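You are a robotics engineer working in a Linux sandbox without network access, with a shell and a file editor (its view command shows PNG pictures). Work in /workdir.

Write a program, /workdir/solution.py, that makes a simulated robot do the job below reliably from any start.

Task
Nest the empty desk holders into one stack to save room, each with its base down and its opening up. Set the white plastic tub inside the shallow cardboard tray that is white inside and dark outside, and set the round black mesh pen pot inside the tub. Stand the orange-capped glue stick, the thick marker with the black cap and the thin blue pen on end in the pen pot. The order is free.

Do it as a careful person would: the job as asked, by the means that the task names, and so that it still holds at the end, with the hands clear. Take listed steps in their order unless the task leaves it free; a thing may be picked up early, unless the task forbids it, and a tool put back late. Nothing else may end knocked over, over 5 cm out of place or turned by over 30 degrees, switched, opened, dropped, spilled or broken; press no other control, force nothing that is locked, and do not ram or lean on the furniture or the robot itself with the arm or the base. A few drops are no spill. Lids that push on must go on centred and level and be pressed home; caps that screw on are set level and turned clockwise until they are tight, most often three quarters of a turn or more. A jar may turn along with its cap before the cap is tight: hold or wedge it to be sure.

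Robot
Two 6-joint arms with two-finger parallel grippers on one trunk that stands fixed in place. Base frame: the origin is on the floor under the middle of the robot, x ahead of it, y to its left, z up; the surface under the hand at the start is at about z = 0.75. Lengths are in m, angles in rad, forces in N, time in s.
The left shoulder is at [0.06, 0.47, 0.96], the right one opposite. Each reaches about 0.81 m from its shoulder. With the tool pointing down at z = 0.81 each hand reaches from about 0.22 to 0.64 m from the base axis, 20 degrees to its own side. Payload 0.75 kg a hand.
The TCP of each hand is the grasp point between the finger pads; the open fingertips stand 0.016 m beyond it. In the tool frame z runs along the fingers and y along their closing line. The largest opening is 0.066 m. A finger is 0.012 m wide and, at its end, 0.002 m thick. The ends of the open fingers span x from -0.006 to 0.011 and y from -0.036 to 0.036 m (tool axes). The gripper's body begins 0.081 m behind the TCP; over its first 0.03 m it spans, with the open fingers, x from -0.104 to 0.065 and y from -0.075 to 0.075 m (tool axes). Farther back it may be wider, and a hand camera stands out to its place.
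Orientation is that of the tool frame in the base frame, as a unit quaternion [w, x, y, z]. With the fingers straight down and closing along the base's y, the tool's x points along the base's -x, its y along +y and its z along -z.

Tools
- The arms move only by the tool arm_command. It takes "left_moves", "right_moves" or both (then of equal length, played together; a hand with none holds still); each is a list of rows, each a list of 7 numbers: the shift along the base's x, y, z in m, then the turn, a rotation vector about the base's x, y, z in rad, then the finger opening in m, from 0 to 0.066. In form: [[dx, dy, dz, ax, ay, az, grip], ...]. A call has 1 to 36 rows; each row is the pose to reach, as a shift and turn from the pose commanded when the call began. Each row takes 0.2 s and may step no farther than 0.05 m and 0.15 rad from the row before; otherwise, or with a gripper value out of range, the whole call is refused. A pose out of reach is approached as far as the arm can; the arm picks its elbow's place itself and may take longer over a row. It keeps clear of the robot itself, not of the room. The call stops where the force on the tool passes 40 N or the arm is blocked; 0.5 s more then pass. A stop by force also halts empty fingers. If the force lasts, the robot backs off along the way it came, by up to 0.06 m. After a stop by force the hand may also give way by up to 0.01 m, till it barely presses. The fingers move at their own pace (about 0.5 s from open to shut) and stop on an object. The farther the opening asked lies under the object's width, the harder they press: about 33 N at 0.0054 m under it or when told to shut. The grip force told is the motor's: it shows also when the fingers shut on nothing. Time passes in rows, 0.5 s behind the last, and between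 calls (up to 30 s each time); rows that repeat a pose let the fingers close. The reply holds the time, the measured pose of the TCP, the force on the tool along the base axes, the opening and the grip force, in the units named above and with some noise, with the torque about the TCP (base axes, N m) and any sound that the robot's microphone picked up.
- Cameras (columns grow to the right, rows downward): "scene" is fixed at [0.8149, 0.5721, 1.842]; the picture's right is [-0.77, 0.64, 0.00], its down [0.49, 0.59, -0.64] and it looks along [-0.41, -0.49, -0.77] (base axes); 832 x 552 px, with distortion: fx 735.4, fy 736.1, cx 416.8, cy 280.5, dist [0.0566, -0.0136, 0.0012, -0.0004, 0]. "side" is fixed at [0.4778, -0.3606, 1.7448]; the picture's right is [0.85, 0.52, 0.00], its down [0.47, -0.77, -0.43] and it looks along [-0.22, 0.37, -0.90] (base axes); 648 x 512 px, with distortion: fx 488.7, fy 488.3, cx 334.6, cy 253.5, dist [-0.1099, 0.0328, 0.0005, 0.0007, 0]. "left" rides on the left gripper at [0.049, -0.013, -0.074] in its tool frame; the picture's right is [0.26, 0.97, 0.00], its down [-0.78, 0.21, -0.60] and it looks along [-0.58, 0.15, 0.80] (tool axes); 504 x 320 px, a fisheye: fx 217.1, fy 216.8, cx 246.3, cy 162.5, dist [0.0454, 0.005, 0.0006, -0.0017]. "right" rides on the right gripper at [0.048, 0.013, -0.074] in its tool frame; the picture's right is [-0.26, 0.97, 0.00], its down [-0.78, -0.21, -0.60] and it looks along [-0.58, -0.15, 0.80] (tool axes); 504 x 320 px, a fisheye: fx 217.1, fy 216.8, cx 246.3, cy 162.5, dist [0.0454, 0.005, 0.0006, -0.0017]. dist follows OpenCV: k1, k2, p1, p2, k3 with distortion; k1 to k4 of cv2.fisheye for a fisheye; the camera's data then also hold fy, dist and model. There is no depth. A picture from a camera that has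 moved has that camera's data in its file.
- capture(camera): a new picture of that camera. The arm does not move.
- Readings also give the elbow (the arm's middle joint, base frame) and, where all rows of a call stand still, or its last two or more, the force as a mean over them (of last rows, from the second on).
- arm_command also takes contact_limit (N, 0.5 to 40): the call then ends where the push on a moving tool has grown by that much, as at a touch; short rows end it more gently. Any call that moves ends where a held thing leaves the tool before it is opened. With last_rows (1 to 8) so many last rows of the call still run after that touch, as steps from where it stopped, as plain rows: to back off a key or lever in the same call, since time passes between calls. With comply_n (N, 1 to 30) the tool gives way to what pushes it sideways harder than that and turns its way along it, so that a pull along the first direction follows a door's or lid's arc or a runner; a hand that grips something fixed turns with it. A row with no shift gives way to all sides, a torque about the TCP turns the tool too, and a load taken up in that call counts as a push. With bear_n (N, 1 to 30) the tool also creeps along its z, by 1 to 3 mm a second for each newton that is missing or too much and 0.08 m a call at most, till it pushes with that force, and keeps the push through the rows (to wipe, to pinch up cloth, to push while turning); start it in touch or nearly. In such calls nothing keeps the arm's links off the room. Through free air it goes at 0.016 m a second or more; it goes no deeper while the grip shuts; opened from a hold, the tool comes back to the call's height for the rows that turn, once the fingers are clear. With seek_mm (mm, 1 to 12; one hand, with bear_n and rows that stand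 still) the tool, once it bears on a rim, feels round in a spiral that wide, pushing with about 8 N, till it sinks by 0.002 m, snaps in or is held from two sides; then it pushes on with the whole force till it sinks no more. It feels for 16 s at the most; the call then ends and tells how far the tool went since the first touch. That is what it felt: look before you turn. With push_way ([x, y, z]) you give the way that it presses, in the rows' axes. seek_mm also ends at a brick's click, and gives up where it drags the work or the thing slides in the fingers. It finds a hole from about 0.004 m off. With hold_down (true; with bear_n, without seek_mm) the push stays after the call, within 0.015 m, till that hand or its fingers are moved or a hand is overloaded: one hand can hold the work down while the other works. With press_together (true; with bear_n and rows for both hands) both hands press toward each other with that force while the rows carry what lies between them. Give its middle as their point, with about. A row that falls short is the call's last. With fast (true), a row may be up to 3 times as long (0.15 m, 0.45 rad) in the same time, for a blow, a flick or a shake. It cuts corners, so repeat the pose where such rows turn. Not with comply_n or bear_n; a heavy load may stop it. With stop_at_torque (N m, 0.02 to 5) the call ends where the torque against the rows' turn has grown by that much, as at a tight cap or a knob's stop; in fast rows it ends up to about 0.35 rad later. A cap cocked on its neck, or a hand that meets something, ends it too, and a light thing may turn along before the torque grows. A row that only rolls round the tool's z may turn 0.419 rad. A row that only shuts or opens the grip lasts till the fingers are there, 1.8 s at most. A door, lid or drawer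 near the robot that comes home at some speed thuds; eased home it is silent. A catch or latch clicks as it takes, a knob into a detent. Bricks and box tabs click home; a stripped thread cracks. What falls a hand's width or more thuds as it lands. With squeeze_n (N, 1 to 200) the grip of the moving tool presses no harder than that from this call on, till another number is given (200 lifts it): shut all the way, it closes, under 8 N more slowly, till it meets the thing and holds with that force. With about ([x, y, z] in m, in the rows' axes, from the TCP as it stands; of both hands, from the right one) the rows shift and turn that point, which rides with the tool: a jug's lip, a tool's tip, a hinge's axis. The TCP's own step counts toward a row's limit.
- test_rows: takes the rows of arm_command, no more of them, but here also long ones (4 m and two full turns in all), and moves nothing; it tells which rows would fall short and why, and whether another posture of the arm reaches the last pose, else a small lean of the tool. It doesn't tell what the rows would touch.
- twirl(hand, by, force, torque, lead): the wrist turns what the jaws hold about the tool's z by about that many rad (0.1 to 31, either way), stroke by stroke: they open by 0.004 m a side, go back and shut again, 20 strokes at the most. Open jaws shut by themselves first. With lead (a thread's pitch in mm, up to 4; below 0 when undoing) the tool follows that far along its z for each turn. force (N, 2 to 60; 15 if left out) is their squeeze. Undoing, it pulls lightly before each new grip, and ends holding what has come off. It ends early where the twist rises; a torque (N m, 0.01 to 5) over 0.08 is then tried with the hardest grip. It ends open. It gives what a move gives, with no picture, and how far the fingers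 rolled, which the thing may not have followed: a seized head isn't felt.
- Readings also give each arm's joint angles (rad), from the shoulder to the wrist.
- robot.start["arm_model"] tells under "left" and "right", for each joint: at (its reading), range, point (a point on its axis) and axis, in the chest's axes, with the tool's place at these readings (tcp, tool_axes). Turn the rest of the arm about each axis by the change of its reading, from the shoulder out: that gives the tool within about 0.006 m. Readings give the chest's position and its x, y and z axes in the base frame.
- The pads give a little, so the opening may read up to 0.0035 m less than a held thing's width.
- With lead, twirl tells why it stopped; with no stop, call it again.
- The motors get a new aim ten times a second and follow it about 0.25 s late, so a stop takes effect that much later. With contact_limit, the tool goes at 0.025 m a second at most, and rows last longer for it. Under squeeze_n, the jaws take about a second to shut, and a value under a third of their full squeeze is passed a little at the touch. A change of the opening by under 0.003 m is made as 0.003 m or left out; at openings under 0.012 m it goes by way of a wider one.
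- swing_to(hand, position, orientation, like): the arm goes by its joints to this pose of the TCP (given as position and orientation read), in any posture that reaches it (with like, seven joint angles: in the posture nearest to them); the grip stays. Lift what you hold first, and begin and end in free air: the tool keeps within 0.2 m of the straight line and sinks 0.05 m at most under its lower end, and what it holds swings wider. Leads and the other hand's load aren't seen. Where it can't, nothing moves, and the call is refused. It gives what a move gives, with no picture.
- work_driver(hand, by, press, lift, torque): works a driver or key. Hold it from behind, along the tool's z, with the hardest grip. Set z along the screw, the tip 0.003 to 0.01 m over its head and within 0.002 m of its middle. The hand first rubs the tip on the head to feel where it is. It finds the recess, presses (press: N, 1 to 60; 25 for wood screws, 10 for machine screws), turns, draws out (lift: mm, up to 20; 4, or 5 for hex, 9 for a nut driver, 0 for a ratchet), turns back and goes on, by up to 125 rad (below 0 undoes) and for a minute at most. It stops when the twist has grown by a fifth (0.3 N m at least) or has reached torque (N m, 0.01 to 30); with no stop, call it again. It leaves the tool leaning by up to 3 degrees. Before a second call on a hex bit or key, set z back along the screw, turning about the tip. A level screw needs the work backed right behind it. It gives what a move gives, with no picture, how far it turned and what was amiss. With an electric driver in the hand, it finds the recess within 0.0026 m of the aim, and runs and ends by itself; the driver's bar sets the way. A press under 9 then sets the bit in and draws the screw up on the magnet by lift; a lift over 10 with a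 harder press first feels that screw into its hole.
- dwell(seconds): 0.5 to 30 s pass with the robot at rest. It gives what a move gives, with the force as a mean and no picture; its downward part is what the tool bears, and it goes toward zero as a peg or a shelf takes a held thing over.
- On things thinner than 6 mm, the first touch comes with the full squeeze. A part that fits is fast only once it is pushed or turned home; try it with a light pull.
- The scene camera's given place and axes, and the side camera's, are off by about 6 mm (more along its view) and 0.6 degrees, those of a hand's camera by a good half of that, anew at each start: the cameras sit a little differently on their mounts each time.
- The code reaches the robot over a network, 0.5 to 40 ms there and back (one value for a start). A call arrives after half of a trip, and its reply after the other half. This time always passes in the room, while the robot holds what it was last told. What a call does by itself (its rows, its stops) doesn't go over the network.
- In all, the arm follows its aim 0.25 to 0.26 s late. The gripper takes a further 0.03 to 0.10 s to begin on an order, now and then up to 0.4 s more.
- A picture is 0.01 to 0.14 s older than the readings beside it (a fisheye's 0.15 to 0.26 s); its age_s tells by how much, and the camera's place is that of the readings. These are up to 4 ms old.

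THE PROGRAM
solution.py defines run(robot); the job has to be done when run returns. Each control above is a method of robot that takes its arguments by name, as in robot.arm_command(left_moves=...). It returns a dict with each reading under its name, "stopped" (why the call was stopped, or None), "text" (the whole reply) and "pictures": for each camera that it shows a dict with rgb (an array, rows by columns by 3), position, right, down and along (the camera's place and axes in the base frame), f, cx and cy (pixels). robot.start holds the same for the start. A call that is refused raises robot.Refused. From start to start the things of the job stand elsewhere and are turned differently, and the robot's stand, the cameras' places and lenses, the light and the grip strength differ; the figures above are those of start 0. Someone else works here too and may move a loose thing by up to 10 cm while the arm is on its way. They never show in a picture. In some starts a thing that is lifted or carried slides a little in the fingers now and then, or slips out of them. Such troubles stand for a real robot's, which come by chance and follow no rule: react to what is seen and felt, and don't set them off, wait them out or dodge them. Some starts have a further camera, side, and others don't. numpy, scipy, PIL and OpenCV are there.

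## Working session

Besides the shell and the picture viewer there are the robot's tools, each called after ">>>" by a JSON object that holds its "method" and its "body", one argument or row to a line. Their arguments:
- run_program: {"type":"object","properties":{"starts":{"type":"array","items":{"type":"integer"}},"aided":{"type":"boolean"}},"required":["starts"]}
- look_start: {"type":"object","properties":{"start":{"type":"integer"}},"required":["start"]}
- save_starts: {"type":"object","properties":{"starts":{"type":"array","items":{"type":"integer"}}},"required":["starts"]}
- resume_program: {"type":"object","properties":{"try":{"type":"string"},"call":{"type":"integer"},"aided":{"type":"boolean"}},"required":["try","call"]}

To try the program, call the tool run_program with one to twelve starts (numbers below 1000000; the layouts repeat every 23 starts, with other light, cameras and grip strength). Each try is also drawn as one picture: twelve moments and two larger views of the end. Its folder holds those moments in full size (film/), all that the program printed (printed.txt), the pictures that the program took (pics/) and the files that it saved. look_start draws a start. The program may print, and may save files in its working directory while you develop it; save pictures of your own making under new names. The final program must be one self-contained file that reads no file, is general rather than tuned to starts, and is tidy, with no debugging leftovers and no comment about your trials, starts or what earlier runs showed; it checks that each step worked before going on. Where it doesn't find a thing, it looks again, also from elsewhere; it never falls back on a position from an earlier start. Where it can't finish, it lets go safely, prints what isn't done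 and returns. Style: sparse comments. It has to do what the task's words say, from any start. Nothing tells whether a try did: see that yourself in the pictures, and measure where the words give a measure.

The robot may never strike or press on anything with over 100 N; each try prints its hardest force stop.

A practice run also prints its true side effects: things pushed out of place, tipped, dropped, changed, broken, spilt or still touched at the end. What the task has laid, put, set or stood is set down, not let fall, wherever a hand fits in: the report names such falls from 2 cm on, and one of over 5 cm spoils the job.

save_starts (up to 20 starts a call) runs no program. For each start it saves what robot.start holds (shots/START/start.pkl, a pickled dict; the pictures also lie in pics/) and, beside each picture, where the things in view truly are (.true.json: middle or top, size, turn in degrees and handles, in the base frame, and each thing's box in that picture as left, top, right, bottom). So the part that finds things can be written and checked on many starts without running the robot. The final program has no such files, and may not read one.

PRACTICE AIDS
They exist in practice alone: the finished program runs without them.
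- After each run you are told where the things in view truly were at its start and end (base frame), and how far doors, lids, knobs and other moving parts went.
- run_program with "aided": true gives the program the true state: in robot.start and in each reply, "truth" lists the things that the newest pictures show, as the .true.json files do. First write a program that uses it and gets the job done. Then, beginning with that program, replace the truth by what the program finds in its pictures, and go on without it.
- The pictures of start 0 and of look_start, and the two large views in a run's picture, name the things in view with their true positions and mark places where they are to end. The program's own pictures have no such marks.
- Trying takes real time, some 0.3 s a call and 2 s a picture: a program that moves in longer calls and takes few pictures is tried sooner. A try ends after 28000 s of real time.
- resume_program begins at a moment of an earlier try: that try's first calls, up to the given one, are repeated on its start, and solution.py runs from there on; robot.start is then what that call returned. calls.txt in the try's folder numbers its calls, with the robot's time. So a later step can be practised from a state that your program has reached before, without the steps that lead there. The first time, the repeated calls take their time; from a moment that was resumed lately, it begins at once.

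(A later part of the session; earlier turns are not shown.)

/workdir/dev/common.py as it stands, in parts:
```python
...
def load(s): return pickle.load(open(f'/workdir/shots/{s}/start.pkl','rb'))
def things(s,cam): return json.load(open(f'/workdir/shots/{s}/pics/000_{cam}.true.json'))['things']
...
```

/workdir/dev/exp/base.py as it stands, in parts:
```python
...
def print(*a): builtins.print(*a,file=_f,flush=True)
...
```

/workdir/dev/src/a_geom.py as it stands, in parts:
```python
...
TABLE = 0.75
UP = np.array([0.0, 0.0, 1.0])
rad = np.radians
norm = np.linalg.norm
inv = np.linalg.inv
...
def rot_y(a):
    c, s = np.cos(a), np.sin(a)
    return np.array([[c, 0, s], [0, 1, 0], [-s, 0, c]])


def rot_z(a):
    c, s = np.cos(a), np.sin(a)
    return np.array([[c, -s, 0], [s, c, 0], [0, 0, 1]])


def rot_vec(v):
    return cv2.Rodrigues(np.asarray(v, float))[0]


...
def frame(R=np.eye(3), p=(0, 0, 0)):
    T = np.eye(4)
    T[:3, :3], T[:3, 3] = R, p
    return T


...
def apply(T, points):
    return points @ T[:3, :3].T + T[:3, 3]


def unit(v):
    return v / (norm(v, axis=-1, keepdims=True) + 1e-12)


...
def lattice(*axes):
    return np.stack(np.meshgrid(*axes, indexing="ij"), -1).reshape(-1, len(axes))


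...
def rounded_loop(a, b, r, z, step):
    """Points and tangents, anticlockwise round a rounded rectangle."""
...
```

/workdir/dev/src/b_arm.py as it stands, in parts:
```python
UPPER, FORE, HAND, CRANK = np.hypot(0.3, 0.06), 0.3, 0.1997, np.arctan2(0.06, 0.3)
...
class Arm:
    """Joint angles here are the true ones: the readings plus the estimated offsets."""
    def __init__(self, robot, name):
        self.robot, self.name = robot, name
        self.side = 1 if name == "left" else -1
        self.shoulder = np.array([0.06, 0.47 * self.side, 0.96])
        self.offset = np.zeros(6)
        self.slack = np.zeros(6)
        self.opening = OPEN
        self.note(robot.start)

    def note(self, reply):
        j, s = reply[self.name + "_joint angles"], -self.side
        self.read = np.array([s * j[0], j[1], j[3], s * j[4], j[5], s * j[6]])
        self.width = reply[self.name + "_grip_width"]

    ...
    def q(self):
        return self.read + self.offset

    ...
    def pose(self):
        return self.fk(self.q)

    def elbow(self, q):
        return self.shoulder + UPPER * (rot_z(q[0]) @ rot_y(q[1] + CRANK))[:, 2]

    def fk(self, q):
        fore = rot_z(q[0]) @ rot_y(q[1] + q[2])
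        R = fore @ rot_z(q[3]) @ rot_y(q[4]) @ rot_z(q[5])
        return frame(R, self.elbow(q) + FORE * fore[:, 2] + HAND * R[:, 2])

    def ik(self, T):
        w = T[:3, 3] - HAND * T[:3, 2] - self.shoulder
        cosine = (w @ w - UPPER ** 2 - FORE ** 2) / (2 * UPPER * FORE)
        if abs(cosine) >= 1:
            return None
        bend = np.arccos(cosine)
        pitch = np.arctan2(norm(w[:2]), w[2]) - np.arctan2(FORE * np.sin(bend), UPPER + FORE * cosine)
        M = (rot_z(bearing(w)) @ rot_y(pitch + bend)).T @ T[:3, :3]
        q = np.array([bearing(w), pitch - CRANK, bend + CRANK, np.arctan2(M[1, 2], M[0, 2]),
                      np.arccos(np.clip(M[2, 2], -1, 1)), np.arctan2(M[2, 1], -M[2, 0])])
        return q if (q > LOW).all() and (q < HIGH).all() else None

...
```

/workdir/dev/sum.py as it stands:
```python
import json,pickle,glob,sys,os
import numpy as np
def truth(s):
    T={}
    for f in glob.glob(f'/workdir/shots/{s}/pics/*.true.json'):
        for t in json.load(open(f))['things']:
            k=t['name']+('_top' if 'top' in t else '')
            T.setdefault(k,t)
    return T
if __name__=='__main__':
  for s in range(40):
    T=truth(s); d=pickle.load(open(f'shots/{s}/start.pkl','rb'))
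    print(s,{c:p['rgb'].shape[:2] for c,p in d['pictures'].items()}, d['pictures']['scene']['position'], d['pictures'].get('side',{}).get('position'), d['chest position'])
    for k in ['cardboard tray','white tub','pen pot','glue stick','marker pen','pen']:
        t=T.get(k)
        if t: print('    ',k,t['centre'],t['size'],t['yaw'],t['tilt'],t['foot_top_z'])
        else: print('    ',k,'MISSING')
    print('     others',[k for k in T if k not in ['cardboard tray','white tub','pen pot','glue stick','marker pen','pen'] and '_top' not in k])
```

View /workdir/view/a.png

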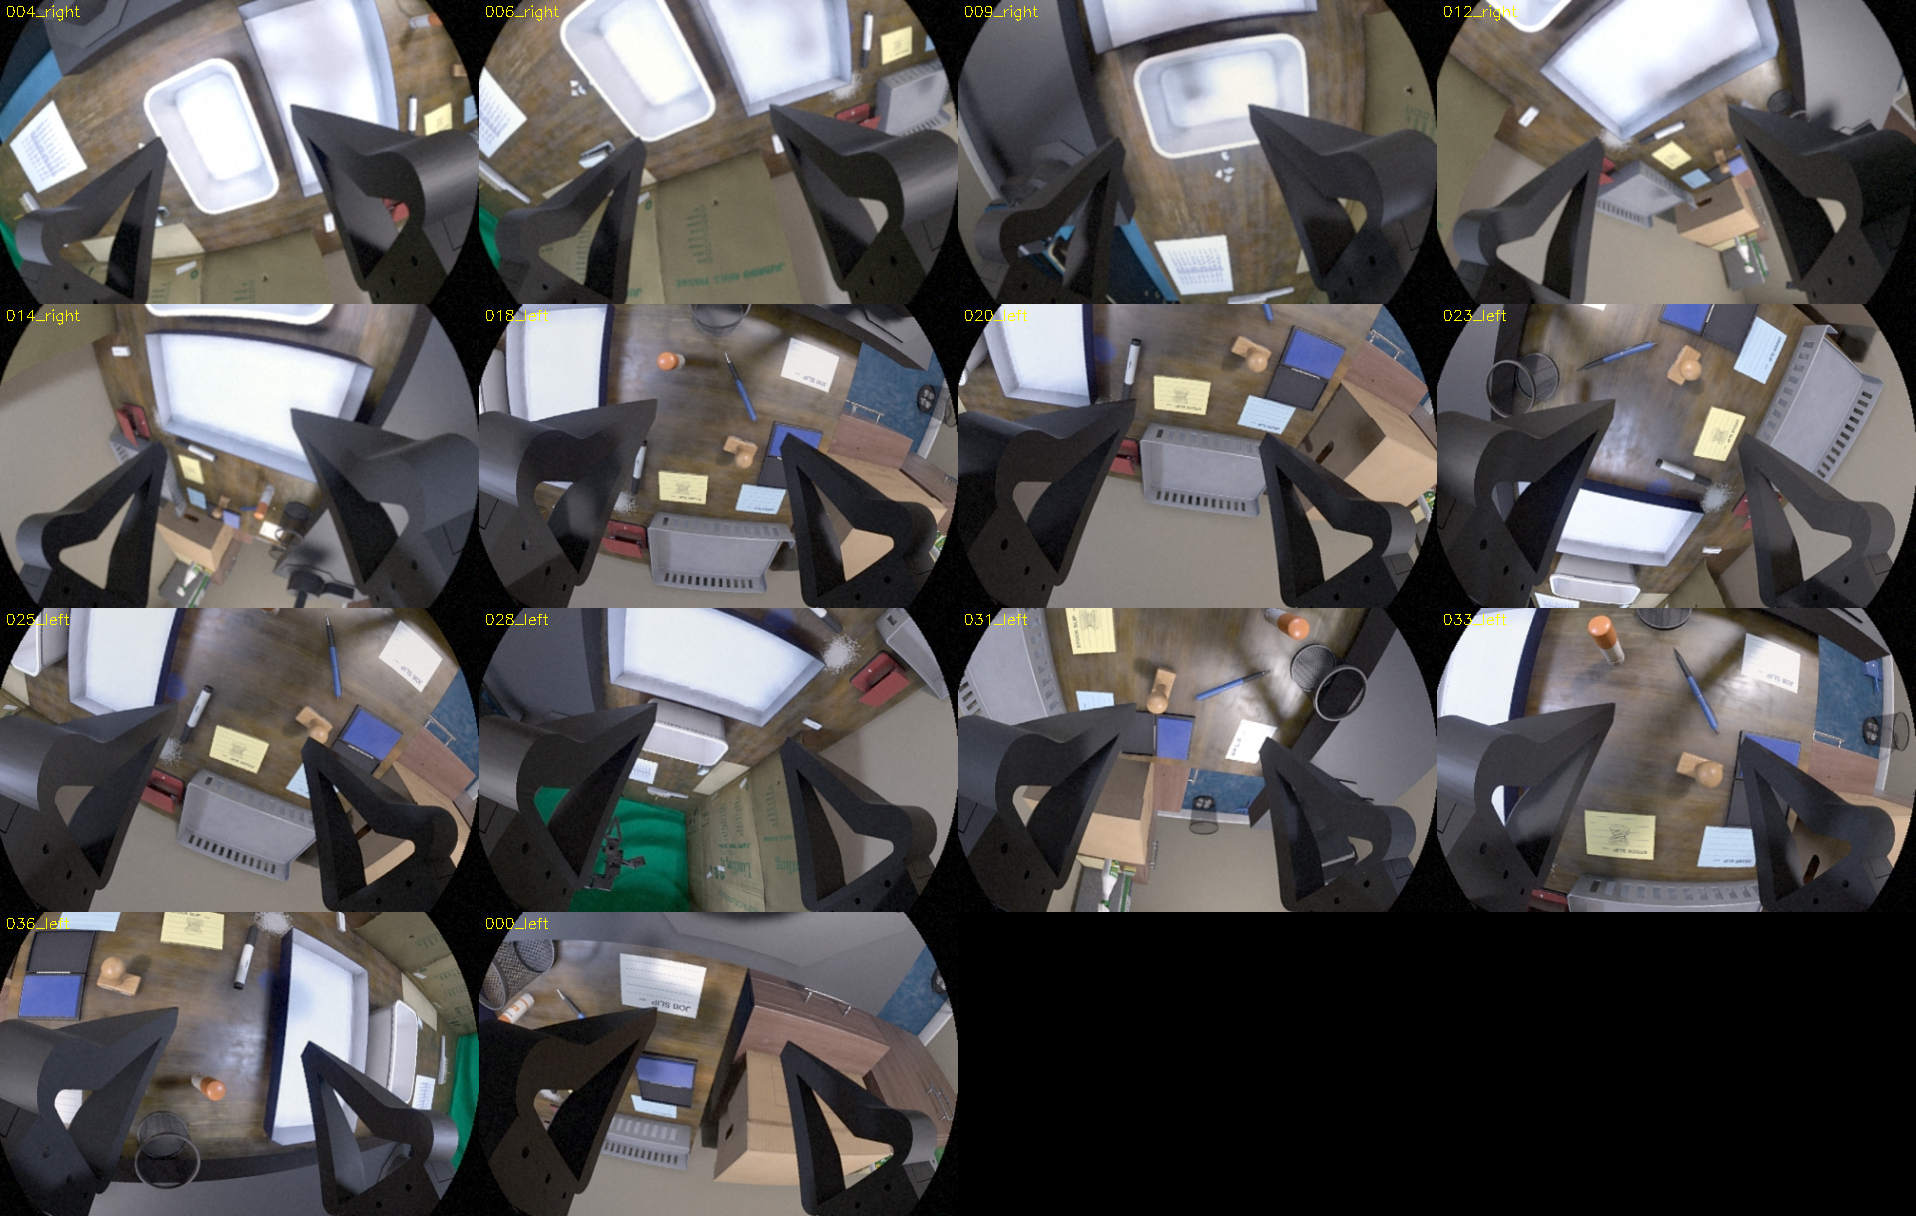

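```bash
cd /workdir/dev && python3 - <<'E'
s=open('src/b_arm.py').read()
s=s.replace("""        self.offset = np.zeros(6)
""","""        self.offset = np.zeros(6)
        self.mount = np.eye(4)
""")
s=s.replace("""    def ik(self, T):""","""    def hinges(self, q):
        \"\"\"The twist of each joint about the base's origin, one to a column.\"\"\"
        waist = rot_z(q[0])
        fore = waist @ rot_y(q[1] + q[2])
        axes = np.array([UP, waist[:, 1], waist[:, 1], fore[:, 2], (fore @ rot_z(q[3]))[:, 1], self.fk(q)[:3, 2]])
        points = [self.shoulder] * 2 + [self.elbow(q)] * 2 + [self.elbow(q) + FORE * fore[:, 2]] * 2
        return np.c_[axes, np.cross(points, axes)].T

    def balls(self):
        \"\"\"Rows of x, y, z, radius that cover the arm as it stands.\"\"\"
        T = self.pose
        hand = [(0, 0, -0.005, 0.022), (0, 0, -0.04, 0.045), (0, 0, -0.1, 0.08), (-0.075, 0, -0.11, 0.045),
                (0, 0, -0.17, 0.08)]
        fore = np.linspace(self.elbow(self.q), T[:3, 3] - HAND * T[:3, 2], 6)
        return np.vstack([np.c_[apply(T, np.array(hand)[:, :3]), np.array(hand)[:, 3]], np.c_[fore, [0.05] * 6]])

    def ik(self, T):""")
open('src/b_arm.py','w').write(s)
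E
cat > src/c_things.py <<'E'


BRIGHT, BLUE, ORANGE = np.array([1, 1, 1]) / 3, np.array([-1, 0, 1]), np.array([2, -1.4, -0.6])
EDGE = np.dtype([("point", "f4", 3), ("axis", "f4", 3), ("tint", "f4", 3), ("radius", "f4"), ("bulge", "f4"),
                 ("loose", "f4"), ("weight", "f4")])


def edges(points, axes, tint, radius=0.0, bulge=0.0, loose=0.0, weight=1.0):
    """Short pieces of outline and the colour change expected across them.

    With a radius a piece is a strip with two borders, without one it is a step. With a bulge it is a
    colour border round a stick. Loose is the gain for a strip's contrast of any other colour.
    """
    out = np.zeros(len(points), EDGE)
    for name, value in zip(EDGE.names, (points, axes, tint, radius, bulge, loose, weight)):
        out[name] = value
    return out


class Bin:
    """An open holder; its frame lies in the middle of its base."""

    standing = True

    def __init__(self, name, half, corner, height, lip=0.001, taper=0.0, bank=0.0):
        self.name, self.half, self.corner = name, np.array(half), corner
        self.height, self.lip, self.taper = height, lip, taper
        self.bank = bank  # lean of fingers that touch both the lip and the wall under it
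        self.round = half[0] == corner
        self.pose = self.edges = None
        self.skin = np.vstack([self.loop(z, (height - z) * taper + lip * (z < height), 0.012)[0]
                               for z in np.linspace(0, height, 6)])

    def loop(self, z, inset, step):
        return rounded_loop(*(self.half - inset), max(self.corner - inset, 0), z, step)

    def beyond(self, local):
        """How far points in this frame lie outside the rim, seen from above."""
        d = abs(local[..., :2]) - self.half + self.corner
        return norm(np.maximum(d, 0), axis=-1) + np.minimum(d.max(-1), 0) - self.corner

    def gap(self, points):
        local = apply(inv(self.pose), points)
        out, above = self.beyond(local), local[..., 2] - self.height
        wall = abs(out + self.lip + self.taper * np.maximum(-above, 0))
        rim = np.maximum(abs(out + self.lip / 2) - self.lip / 2, 0)
        return np.minimum(np.hypot(wall, np.maximum(above, 0)), np.hypot(rim, above))

    def hides(self, points, eye):
        start, end = apply(inv(self.pose), points), apply(inv(self.pose), eye)
        levels = np.linspace(0, self.height, 5)[:, None]
        share = np.clip((levels - start[:, 2]) / np.maximum(end[2] - start[:, 2], 1e-6), 0, 1)
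        crossings = start + share[..., None] * (end - start)
        inside = self.beyond(crossings) + (self.height - crossings[..., 2]) * self.taper < 0.002
        within = (self.beyond(start) < 0) & (start[:, 2] > 0)
        return np.where(within, ~inside[-1], inside.any(0)) & (start[:, 2] < self.height)


class Rod:
    """A stick along its own z; its frame lies in its middle."""

    def __init__(self, name, length, radius, parts, borders):
        self.name, self.length, self.radius = name, length, radius
        self.pose = None
        self.skin = np.vstack([rounded_loop(radius, radius, radius, z, 0.008)[0]
                               for z in np.linspace(-length / 2, length / 2, 15)])
        pieces = [edges(np.linspace(low, high, count)[:, None] * UP, UP, tint, radius, loose=loose, weight=weight)
                  for low, high, count, tint, loose, weight in parts]
        pieces += [edges([z * UP], UP, tint, bulge=radius, weight=weight) for z, tint, weight in borders]
        self.edges = np.concatenate(pieces)

    def gap(self, points):
        local = apply(inv(self.pose), points)
        out, past = norm(local[..., :2], axis=-1) - self.radius, abs(local[..., 2]) - self.length / 2
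        return np.hypot(np.maximum(out, 0), np.maximum(past, 0)) + np.minimum(np.maximum(out, past), 0)

    @property
    def standing(self):
        return abs(self.pose[2, 2]) > 0.7


class Desk:
    def __init__(self):
        tray = self.tray = Bin("cardboard tray", (0.2035, 0.1255), 0.002, 0.046)
        tub = self.tub = Bin("white tub", (0.135, 0.085), 0.036, 0.1, lip=0.008, taper=0.13, bank=rad(19))
        pot = self.pot = Bin("pen pot", (0.04, 0.04), 0.04, 0.098, lip=0.002)
        points, axes = tray.loop(0.046, 0, 0.016)
        straight = (tray.half - abs(points[:, :2])).max(1) > 0.025
        tray.edges = edges(points[straight], axes[straight], 2.5 * BRIGHT)
        tub.edges = np.concatenate([edges(*tub.loop(0.1, 0, 0.014), 6 * BRIGHT),
                                    edges(*tub.loop(0.1, 0.0085, 0.028), -12 * BRIGHT, weight=0.5)])
        pot.edges = np.concatenate([edges(*pot.loop(0.096, 0.002, 0.007), -3 * BRIGHT, 0.002, loose=4),
                                    edges(*pot.loop(0.004, 0.003, 0.014), -3 * BRIGHT, 0.001, weight=0.5)])
        self.glue = Rod("glue stick", 0.097, 0.0123,
                        [(0.016, 0.044, 6, 2.5 * ORANGE, 0, 1.5), (-0.04, 0.004, 6, 3 * BRIGHT, 1, 1)],
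                        [(0.011, 2.5 * ORANGE, 3)])
        self.marker = Rod("marker", 0.135, 0.0088,
                          [(-0.055, 0.016, 9, 2.5 * BRIGHT, 1, 1), (0.027, 0.062, 5, -4 * BRIGHT, 1.5, 0.6)],
                          [(0.021, -1.5 * BRIGHT, 3), (-0.06, 1.5 * BRIGHT, 2)])
        self.pen = Rod("blue pen", 0.142, 0.005,
                       [(-0.058, 0.015, 10, 1.8 * BLUE, 0, 1), (0.025, 0.049, 4, -3 * BRIGHT, 2, 0.6)],
                       [(0.02, -2.5 * BLUE, 2), (-0.063, 2.5 * BLUE, 1.5)])
        self.things = [tray, tub, pot, self.glue, self.marker, self.pen]
        self.clutter = np.zeros((0, 3))

    def gap(self, points, skip=()):
        """Distance of each point from the robot's deck and the things on the desk."""
        gaps = np.hypot(np.maximum(points[..., 0] - 0.178, 0), np.maximum(points[..., 2] - 0.836, 0))
        for thing in self.things:
            if thing.pose is not None and thing not in skip:
                gaps = np.minimum(gaps, thing.gap(points))
        for x, y, top in self.clutter:
            out = np.hypot(points[..., 0] - x, points[..., 1] - y) - 0.032
            gaps = np.minimum(gaps, np.hypot(np.maximum(out, 0), np.maximum(points[..., 2] - top, 0)))
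        return gaps
E
cat > src/e_view.py <<'E'


def soft(x):
    return x / np.sqrt(1 + x * x)


def nudged(T, change):
    return frame(rot_vec(change[:3]) @ T[:3, :3], T[:3, 3] + change[3:])


def twists(R, p):
    """Twists about the base's origin for turns about, then shifts along, the axes R at p."""
    return np.block([[R, np.zeros((3, 3))], [np.cross(p, R.T).T, R]])


class View:
    """A picture from a hand camera; its pose follows the arm's calibration."""

    def __init__(self, picture, arm, other):
        self.arm, self.read = arm, arm.read.copy()
        self.focal = np.float32([picture["f"], picture["fy"]])
        self.centre = np.float32([picture["cx"], picture["cy"]])
        self.bend = [float(k) for k in picture["dist"][:4]]
        u, _, v = np.linalg.svd(np.array([picture["right"], picture["down"], picture["along"]]).T)
        self.in_tool = inv(arm.fk(self.read)) @ frame(u @ v, picture["position"])
        self.slack = np.eye(4)
        self.place()
        rgb = cv2.GaussianBlur(np.float32(picture["rgb"]), (0, 0), 0.7)
        self.image = np.dstack([rgb, self.clear(rgb.shape[:2], other)])

    def place(self):
        self.pose = self.arm.fk(self.read + self.arm.offset) @ self.in_tool @ self.arm.mount @ self.slack

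    def pixel(self, local):
        off_axis = np.hypot(local[..., 0], local[..., 1]) + 1e-9
        t = np.minimum(np.arctan2(off_axis, local[..., 2]), 1.6)
        k, s = self.bend, t * t
        scale = t * (1 + s * (k[0] + s * (k[1] + s * (k[2] + s * k[3])))) / off_axis
        return local[..., :2] * scale[..., None] * self.focal + self.centre

    def project(self, points):
        return self.pixel(apply(inv(self.pose), points))

    def sample(self, uv):
        uv = np.float32(uv)
        count = uv.size // 2
        padded = np.resize(uv, (count // 1024 + 1, 1024, 2))
        return cv2.remap(self.image, padded, None, cv2.INTER_LINEAR).reshape(-1, 4)[:count].reshape(*uv.shape[:-1], 4)

    def clear(self, shape, other):
        """1 where the picture shows the room, 0 on the fingers, the other arm and the lens's rim."""
        hidden = np.zeros(shape, np.uint8)
        for side in (1, -1):
            rings = []
            for depth in np.linspace(0.002, 0.086, 13):
                half, thick = 0.007 + 0.29 * depth, min(0.002 + 0.32 * depth, 0.026)
                ring = lattice(0.002 + np.linspace(-half, half, 9),
                               side * (self.arm.width / 2 + np.linspace(0, thick, 4)), [0.016 - depth])
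                rings.append(self.pixel(apply(inv(self.in_tool), ring)))
            for pair in zip(rings, rings[1:]):
                cv2.fillConvexPoly(hidden, cv2.convexHull(np.int32(np.vstack(pair))), 1)
        for *centre, radius in other.balls():
            sight = centre - self.pose[:3, 3]
            across = unit(np.cross(sight, self.pose[:3, 0]))
            loop = rounded_loop(radius, radius, radius, 0, 0.02)[0][:, :2] @ [across, unit(np.cross(sight, across))]
            if sight @ self.pose[:3, 2] > 0:
                cv2.fillConvexPoly(hidden, cv2.convexHull(np.int32(self.project(centre + loop))), 1)
        hidden = cv2.dilate(hidden, cv2.getStructuringElement(cv2.MORPH_ELLIPSE, (11, 11)))
        rows, columns = np.indices(shape)
        return np.float32((hidden == 0) & (np.hypot(columns - self.centre[0], rows - self.centre[1]) < 244))

    def probe(self, pieces, R, p):
        """For poses R, p: the pieces' places and cross directions in the camera's frame and the picture."""
        R = np.float32(self.pose[:3, :3].T @ R).transpose(0, 2, 1)
        points = pieces["point"] @ R + np.float32((p - self.pose[:3, 3]) @ self.pose[:3, :3])[:, None]
        axes, distance = pieces["axis"] @ R, norm(points, axis=-1, keepdims=True)
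        rays = points / distance
        cosine = (axes * rays).sum(-1, keepdims=True)
        normals = unit(np.where(pieces["bulge"][:, None] > 0, axes - cosine * rays, np.cross(axes, rays)))
        points = points + normals * cosine * pieces["bulge"][:, None]
        size = distance / self.focal[0]
        uv = self.pixel(points)
        return points, normals, size, uv, self.pixel(points + normals * size) - uv

    def contrast(self, pieces, uv, step, size, blur, level=None):
        """How well each piece shows at uv, from -1 to 1, and whether it lies in the clear."""
        radius, span = pieces["radius"][:, None] / size, np.maximum(blur / size, 1.3)
        strip = pieces["radius"] > 0
        inner, outer = np.where(strip[:, None], np.maximum(radius - span, 0), -span), radius + span
        colours = self.sample(np.stack([uv + step * at for at in (-inner, -outer, inner, outer)]))
        clear = colours[..., 3].min(0) > 0.99
        colours = colours[..., :3]
        level = colours.mean(0) + 12 if level is None else level
        a, b = (colours[0] - colours[1]) / level, (colours[2] - colours[3]) / level
        one, two = (soft(np.einsum("...c,...c", d, pieces["tint"])) for d in (a, b))
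        both = (one + two) / 4 + np.minimum(one, two) / 2
        any_colour = soft(np.sqrt(np.maximum(np.einsum("...c,...c", a, b), 0) / 3) * pieces["loose"])
        return np.where(strip, np.maximum(both, any_colour), one), clear

    def score(self, pieces, R, p, blur):
        """Evidence for each pose: near 1 for a plain full view, 0 for no view, below 0 for a miss."""
        scores, chunk = np.zeros(len(p)), 60000 // len(pieces)
        for k in range(0, len(p), chunk):
            _, _, size, uv, step = self.probe(pieces, R[k:k + chunk], p[k:k + chunk])
            shown, clear = self.contrast(pieces, uv, step, size, blur)
            scores[k:k + chunk] = ((shown - 0.25) * clear) @ pieces["weight"]
        return scores / pieces["weight"].sum() / 0.7

    def match(self, thing, T, reach, bins):
        """Looks for each piece within reach of where pose T puts it.

        Gives points on the thing, the normals of the planes through the lens in which they were seen,
        their weights, and the share of the outline that is in view.
        """
        pieces = thing.edges
        points, normals, size, uv, step = (part[0] for part in self.probe(pieces, T[None, :3, :3], T[None, :3, 3]))
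        shares = np.linspace(-1, 1, 25)[:, None, None]
        shifts = shares * (reach / size + 1.5)
        level = self.sample(uv + step * shifts[::3] * 1.5)[..., :3].mean(0) + 12
        shown, clear = self.contrast(pieces, uv + step * shifts, step, size, 0, level)
        shown *= clear
        best = (shown * (1 - 0.25 * shares[..., 0] ** 2)).argmax(0)
        k, each = best.clip(1, 23), np.arange(len(pieces))
        before, peak, after = shown[k - 1, each], shown[k, each], shown[k + 1, each]
        fine = np.clip((before - after) / np.minimum(before - 2 * peak + after, -1e-6) / 2, -1, 1)
        seen = points + normals * ((k + fine - 12)[:, None] / 12 * (reach + 1.5 * size))
        world = apply(self.pose, points)
        visible = clear[10:15].all(0)
        for other in bins:
            if other is not thing:
                visible &= ~other.hides(world, self.pose[:3, 3])
        planes = unit(normals - unit(seen) * (normals * unit(seen)).sum(1, keepdims=True))
        weights = np.clip(2 * peak - 0.4, 0, 1) * visible * (best == k) * pieces["weight"] / pieces["weight"].sum()
        return apply(inv(T), world), planes, weights, visible @ pieces["weight"] / pieces["weight"].sum()
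E
cat > src/f_sight.py <<'E'


RESTING = np.r_[rad([0.7, 0.7, 30]), 0.05, 0.05, 0.001]
ARM_DOUBT = np.r_[rad([1, 1.2, 1, 2, 2, 2, 0.35, 0.35, 0.35]), [0.003] * 3]
VIEW_DOUBT = np.r_[rad([0.25] * 3), [0.0012] * 3]


class Sight:
    """One running estimate of both arms' errors and of where the things are."""

    def __init__(self, desk, arms):
        self.desk, self.arms = desk, arms
        self.slots = {arm: slice(12 * k, 12 * k + 12) for k, arm in enumerate(arms)}
        self.slots.update({thing: slice(24 + 6 * k, 30 + 6 * k) for k, thing in enumerate(desk.things)})
        self.prior = np.diag(np.r_[ARM_DOUBT, ARM_DOUBT, np.tile(RESTING, 6)] ** 2)
        self.posterior = self.prior.copy()
        self.random = np.random.default_rng(0)
        self.begin([])

    def begin(self, views):
        """Takes up new pictures; what the earlier ones told becomes the prior."""
        self.views, self.prior = views, self.posterior.copy()
        self.drift = np.zeros(len(self.prior) + 6 * len(views))

    def doubt(self, thing, spread=RESTING, axes=np.eye(3)):
        """Forgets what was known of a thing's pose, beyond this spread along these axes."""
        slot, axes = self.slots[thing], np.kron(np.eye(2), axes)
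        for cov in (self.prior, self.posterior):
            cov[slot, :] = cov[:, slot] = 0
            cov[slot, slot] = axes * spread ** 2 @ axes.T
        self.drift[slot] = 0

    def polish(self, thing, T, spread, views, axes=np.eye(3)):
        """(score, pose) of the best pose within about this spread of T."""
        best, total = None, np.zeros(6)
        for scale in (1, 0.6, 0.35, 0.2, 0.1):
            changes = total + self.random.normal(size=(160, 6)) * spread * scale
            changes[0] = total
            R = Rotation.from_rotvec(changes[:, :3] @ axes.T).as_matrix() @ T[:3, :3]
            p = T[:3, 3] + changes[:, 3:] @ axes.T
            blur = 0.5 * scale * spread[3:].max()
            scores = sum(np.maximum(view.score(thing.edges, R, p, blur), 0) for view in views)
            k = (scores - 0.004 * ((changes / (spread + 1e-9)) ** 2).sum(1)).argmax()
            best, total = (scores[k], frame(R[k], p[k])), changes[k]
        return best

    def candidates(self, thing, lying, area, floor):
        """Poses that cover an area of the floor, with their spacing."""
        (x0, x1), (y0, y1) = area
        if lying:
            along, across, turns = 0.014, 0.8 * thing.radius, np.arange(0, 360, 1300 * thing.radius)
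        elif isinstance(thing, Rod) or thing.round:
            along, across, turns = *[0.006 if isinstance(thing, Rod) else 0.003] * 2, [0]
        else:
            along, across, turns = 0.02, 0.02, np.arange(0, 180, 9)
        height = thing.radius if lying else thing.length / 2 if isinstance(thing, Rod) else 0
        size = np.hypot(x1 - x0, y1 - y0) / 2
        grid = lattice(np.arange(-size, size, along), np.arange(-size, size, across), [0])
        R, p = [], []
        for turn in rad(turns):
            points = grid @ rot_z(turn).T + ((x0 + x1) / 2, (y0 + y1) / 2, floor + height)
            p.append(points[(points[:, 0] > x0) & (points[:, 0] < x1) & (points[:, 1] > y0) & (points[:, 1] < y1)])
            R.append(np.broadcast_to(rot_z(turn) @ rot_y(lying * np.pi / 2), (len(p[-1]), 3, 3)))
        return np.concatenate(R), np.concatenate(p), across

    def search(self, thing, lying, area, floor=TABLE, count=5):
        """The likeliest few distinct poses of a thing that rests somewhere in the area."""
        R, p, spacing = self.candidates(thing, lying, area, floor)
        for pieces, keep in ((thing.edges[1::4], 3000), (thing.edges, 300)):
            scores = np.zeros(len(p))
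            for view in self.views:
                near = np.flatnonzero(view.sample(view.project(p))[:, 3] > (0.5 if isinstance(thing, Rod) else -1))
                scores[near] += np.maximum(view.score(pieces, R[near], p[near], 0.8 * spacing), 0) ** 2
            order = np.argsort(-scores)[:keep]
            R, p = R[order], p[order]
        found = []
        for T in map(frame, R, p):
            if len(found) < count and all(norm(T[:3, 3] - F[:3, 3]) > 0.03 or abs(T - F).max() > 0.5 for F in found):
                found.append(T)
        return found

    def fit(self, things, reaches=(0.004, 0.002, 0.001), hints=None):
        """Adjusts arms and things to the outlines in the pictures; hints say where a view shows a thing."""
        bins = [thing for thing in self.desk.things if isinstance(thing, Bin) and thing.pose is not None]
        size, count = len(self.drift), len(self.prior)
        prior = np.diag(np.r_[np.zeros(count), np.tile(VIEW_DOUBT, len(self.views)) ** -2.0])
        prior[:count, :count] = inv(self.prior)
        for reach in reaches:
            pairs = hints or {(view, thing): thing.pose for view in self.views for thing in things}
            matches = [(view, thing, *view.match(thing, T, reach, bins)[:3]) for (view, thing), T in pairs.items()]
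            for _ in range(3):
                H, b = prior.copy(), -prior @ self.drift
                for view, thing, points, planes, weights in matches:
                    if weights.sum() < 0.12:
                        continue
                    points, planes = apply(thing.pose, points), planes @ view.pose[:3, :3].T
                    rays = points - view.pose[:3, 3]
                    pull = planes * view.focal[0] / norm(rays, axis=1, keepdims=True)
                    errors, A = (pull * rays).sum(1), np.c_[np.cross(points, pull), pull]
                    tolerance = (8 if hints else 0.8) + 0.3 * reach * norm(pull, axis=1)
                    weights = weights * (4 if thing is self.desk.tray else 12) / (1 + (errors / tolerance) ** 2)
                    B, own = np.zeros((6, size)), count + 6 * self.views.index(view)
                    B[:, self.slots[thing]] = twists(np.eye(3), thing.pose[:3, 3])
                    B[:, own:own + 6] = -twists(view.pose[:3, :3], view.pose[:3, 3])
                    B[:, self.slots[view.arm]] = np.c_[-view.arm.hinges(view.read + view.arm.offset), B[:, own:own + 6]]
                    H += B.T @ (A.T * weights @ A) @ B
                    b -= B.T @ (A.T @ (weights * errors))
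                self.shift(np.linalg.solve(H, b))
            hints = None
        self.posterior = inv(H)[:count, :count]

    def shift(self, step):
        self.drift += step
        for arm in self.arms:
            change = step[self.slots[arm]]
            arm.offset = arm.offset + change[:6]
            arm.mount = arm.mount @ nudged(np.eye(4), change[6:])
        for thing in self.desk.things:
            if thing.pose is not None:
                thing.pose = nudged(thing.pose, step[self.slots[thing]])
        for view, change in zip(self.views, step[len(self.prior):].reshape(-1, 6)):
            view.slack = view.slack @ nudged(np.eye(4), change)
            view.place()

    def support(self, thing, T=None):
        """Per view: the share of the outline that is found where it should be, and the share in view."""
        bins = [other for other in self.desk.things if isinstance(other, Bin) and other.pose is not None]
        matches = [view.match(thing, thing.pose if T is None else T, 0.001, bins) for view in self.views]
        return np.array([(match[2].sum(), match[3]) for match in matches]).T
E
cat > lab.py <<'E'
import sys,time,pickle,glob
MODS=('a_geom','b_arm','c_things','d_plan','e_view','f_sight')
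for f in MODS: exec(compile(open(f'/workdir/dev/src/{f}.py').read(),f,'exec'))
np.set_printoptions(precision=2,suppress=True,linewidth=200)
from common import grid
NAMES=['cardboard tray','white tub','pen pot','glue stick','marker pen','pen']
class Rb: pass
def truthpose(desk,th,t):
    c=np.array(t['centre']); a=rad(t['yaw'])
    if th is desk.tray: return frame(rot_z(a+np.pi/2),[c[0],c[1],.75])
    if isinstance(th,Bin): return frame(rot_z(a),[c[0],c[1],t['foot_top_z'][0]])
    if th is desk.glue: return frame(np.eye(3),c)
    return frame(rot_z(a)@rot_y(np.pi/2),c)
def loadrun(run):
    L=pickle.load(open(f'/workdir/runs/{run}/log.pkl','rb')); r=Rb(); r.start=L[0][2]
    arms=[Arm(r,n) for n in('left','right')]; views=[]; T={}
    for k,(n,kw,rep) in enumerate(L):
        for t in rep.get('truth') or []:
            if 'top' not in t: T.setdefault(t['name'],t)
        if k==0: continue
        for a in arms: a.note(rep)
        for c,p in (rep.get('pictures') or {}).items():
            if c in('left','right'): views.append(View(p,*(arms if c=='left' else arms[::-1]))); views[-1].k=k
    return arms,views,T
def draw(view,things,sc=2,poses=None):
    im=(255*(view.image[:,:,2::-1].clip(0,255)/255)**.75*(.55+.45*view.image[:,:,3:])).astype(np.uint8); im=cv2.resize(im,None,fx=sc,fy=sc,interpolation=cv2.INTER_CUBIC)
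    for i,th in enumerate(things):
        T=th.pose if poses is None else poses[i]
        if T is None: continue
        P,n,size,uv,step=(a[0] for a in view.probe(th.edges,T[None,:3,:3],T[None,:3,3])); r=th.edges['radius'][:,None]/size*(th.edges['radius'][:,None]>.003)
        for u,v in (np.vstack([uv-step*r,uv+step*r])+.5)*sc-.5:
            if abs(u)<5000 and abs(v)<5000: cv2.circle(im,(int(round(u)),int(round(v))),1,(0,0,255),-1)
    return im
RUNS=[f.split('/')[-1] for f in sorted(glob.glob('/workdir/runs/008_*'))]
E
cat > p1.py <<'E'
from lab import *
for run in (sys.argv[1:] or RUNS):
    arms,views,T=loadrun(run); desk=Desk(); S=Sight(desk,arms); S.begin(views); out=[]
    TP={th:truthpose(desk,th,T[k]) for th,k in zip(desk.things,NAMES) if k in T}
    hints={}
    def err(th,P): return ((P-TP[th])[:3,3]*1e3).round(0) if th in TP else None
    for th,lying,area in [(desk.tray,0,((.25,.7),(-.4,.4))),(desk.tub,0,((.2,.7),(-.6,.4))),(desk.glue,0,((.18,.7),(-.1,.55))),(desk.marker,1,((.18,.72),(-.1,.55))),(desk.pen,1,((.18,.72),(-.1,.55))),(desk.pot,0,((.18,.7),(-.1,.55)))]:
        t0=time.time(); C=S.search(th,lying,area); t1=time.time()
        if th in(desk.tray,desk.tub):
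            res=[[S.polish(th,c,np.r_[rad([1.5,1.5,3]),.015,.015,.006],[v]) for v in views] for c in C[:3]]
            sc=[sum(s**2 for s,_ in r) for r in res]; k=np.argmax(sc); th.pose=C[k]
            hints.update({(v,th):P for v,(s,P) in zip(views,res[k]) if s>.25})
            if th is desk.tub: S.fit(desk.things[:2],(.004,.008,.004,.002),hints)
        else:
            res=[S.polish(th,c,np.r_[rad([0,0,4*lying]),.005,.005,0],views) for c in C]; sc=[s for s,_ in res]; k=np.argmax(sc); th.pose=res[k][1]
            S.fit([t for t in desk.things if t.pose is not None],(.006,.003,.001))
        print(run,f'{th.name:14s}',np.array(sc),'k',k,'err',err(th,th.pose),f't {t1-t0:.1f} {time.time()-t1:.1f}')
    for th in desk.things: f,v=S.support(th); print('     ',f'{th.name:14s}',err(th,th.pose),f'sup {f.sum():.1f}/{v.sum():.1f}')
    print('     ',*[f'{np.degrees(a.offset)} {a.mount[:3,3]*1e3}' for a in arms])
    cv2.imwrite('../view/a.png',grid([cv2.resize(draw(v,desk.things),None,fx=.62,fy=.62,interpolation=cv2.INTER_AREA) for v in views[:2]+views[3:]],3))
E
time python3 p1.py 008_start57
```

```text
008_start57 cardboard tray [2.4638 2.4078 1.591 ] k 0 err [34. 10.  0.] t 2.5 0.6
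008_start57 white tub      [2.2583 0.7146 0.5274] k 0 err [-4.  1. -0.] t 3.2 0.9
008_start57 glue stick     [2.9464 0.5157 0.1027 0.8987 0.2718] k 0 err [-1. -3.  0.] t 0.1 0.4
008_start57 marker         [5.61   5.0121 0.6549 1.6143 2.0068] k 0 err [-1. -2.  0.] t 1.2 0.5
008_start57 blue pen       [3.5528 3.0027 1.1985 1.3651 0.9637] k 0 err [ 1. -0. -0.] t 3.5 0.5
008_start57 pen pot        [1.0245 0.2561 0.0727 0.0778 0.0656] k 0 err [ 0. -1.  0.] t 2.4 1.1
      cardboard tray [-3. -3.  0.] sup 5.8/6.0
      white tub      [-7. -1. -0.] sup 5.1/5.2
      pen pot        [ 0. -1.  0.] sup 2.9/4.3
      glue stick     [-1. -3.  1.] sup 4.0/5.0
      marker         [-2. -2.  1.] sup 7.0/7.6
      blue pen       [ 1. -1. -0.] sup 5.7/6.4
      [ 0.009  -0.3315  0.1026 -1.9919 -1.1399  3.0028] [-1.2211  0.7176 -0.435 ] [-1.6134 -0.0192  0.3921  2.7462  2.3852  5.2403] [ 3.2428 -1.9903 -0.8263]
real	0m18.185s
user	0m18.970s
sys	0m1.386s
```

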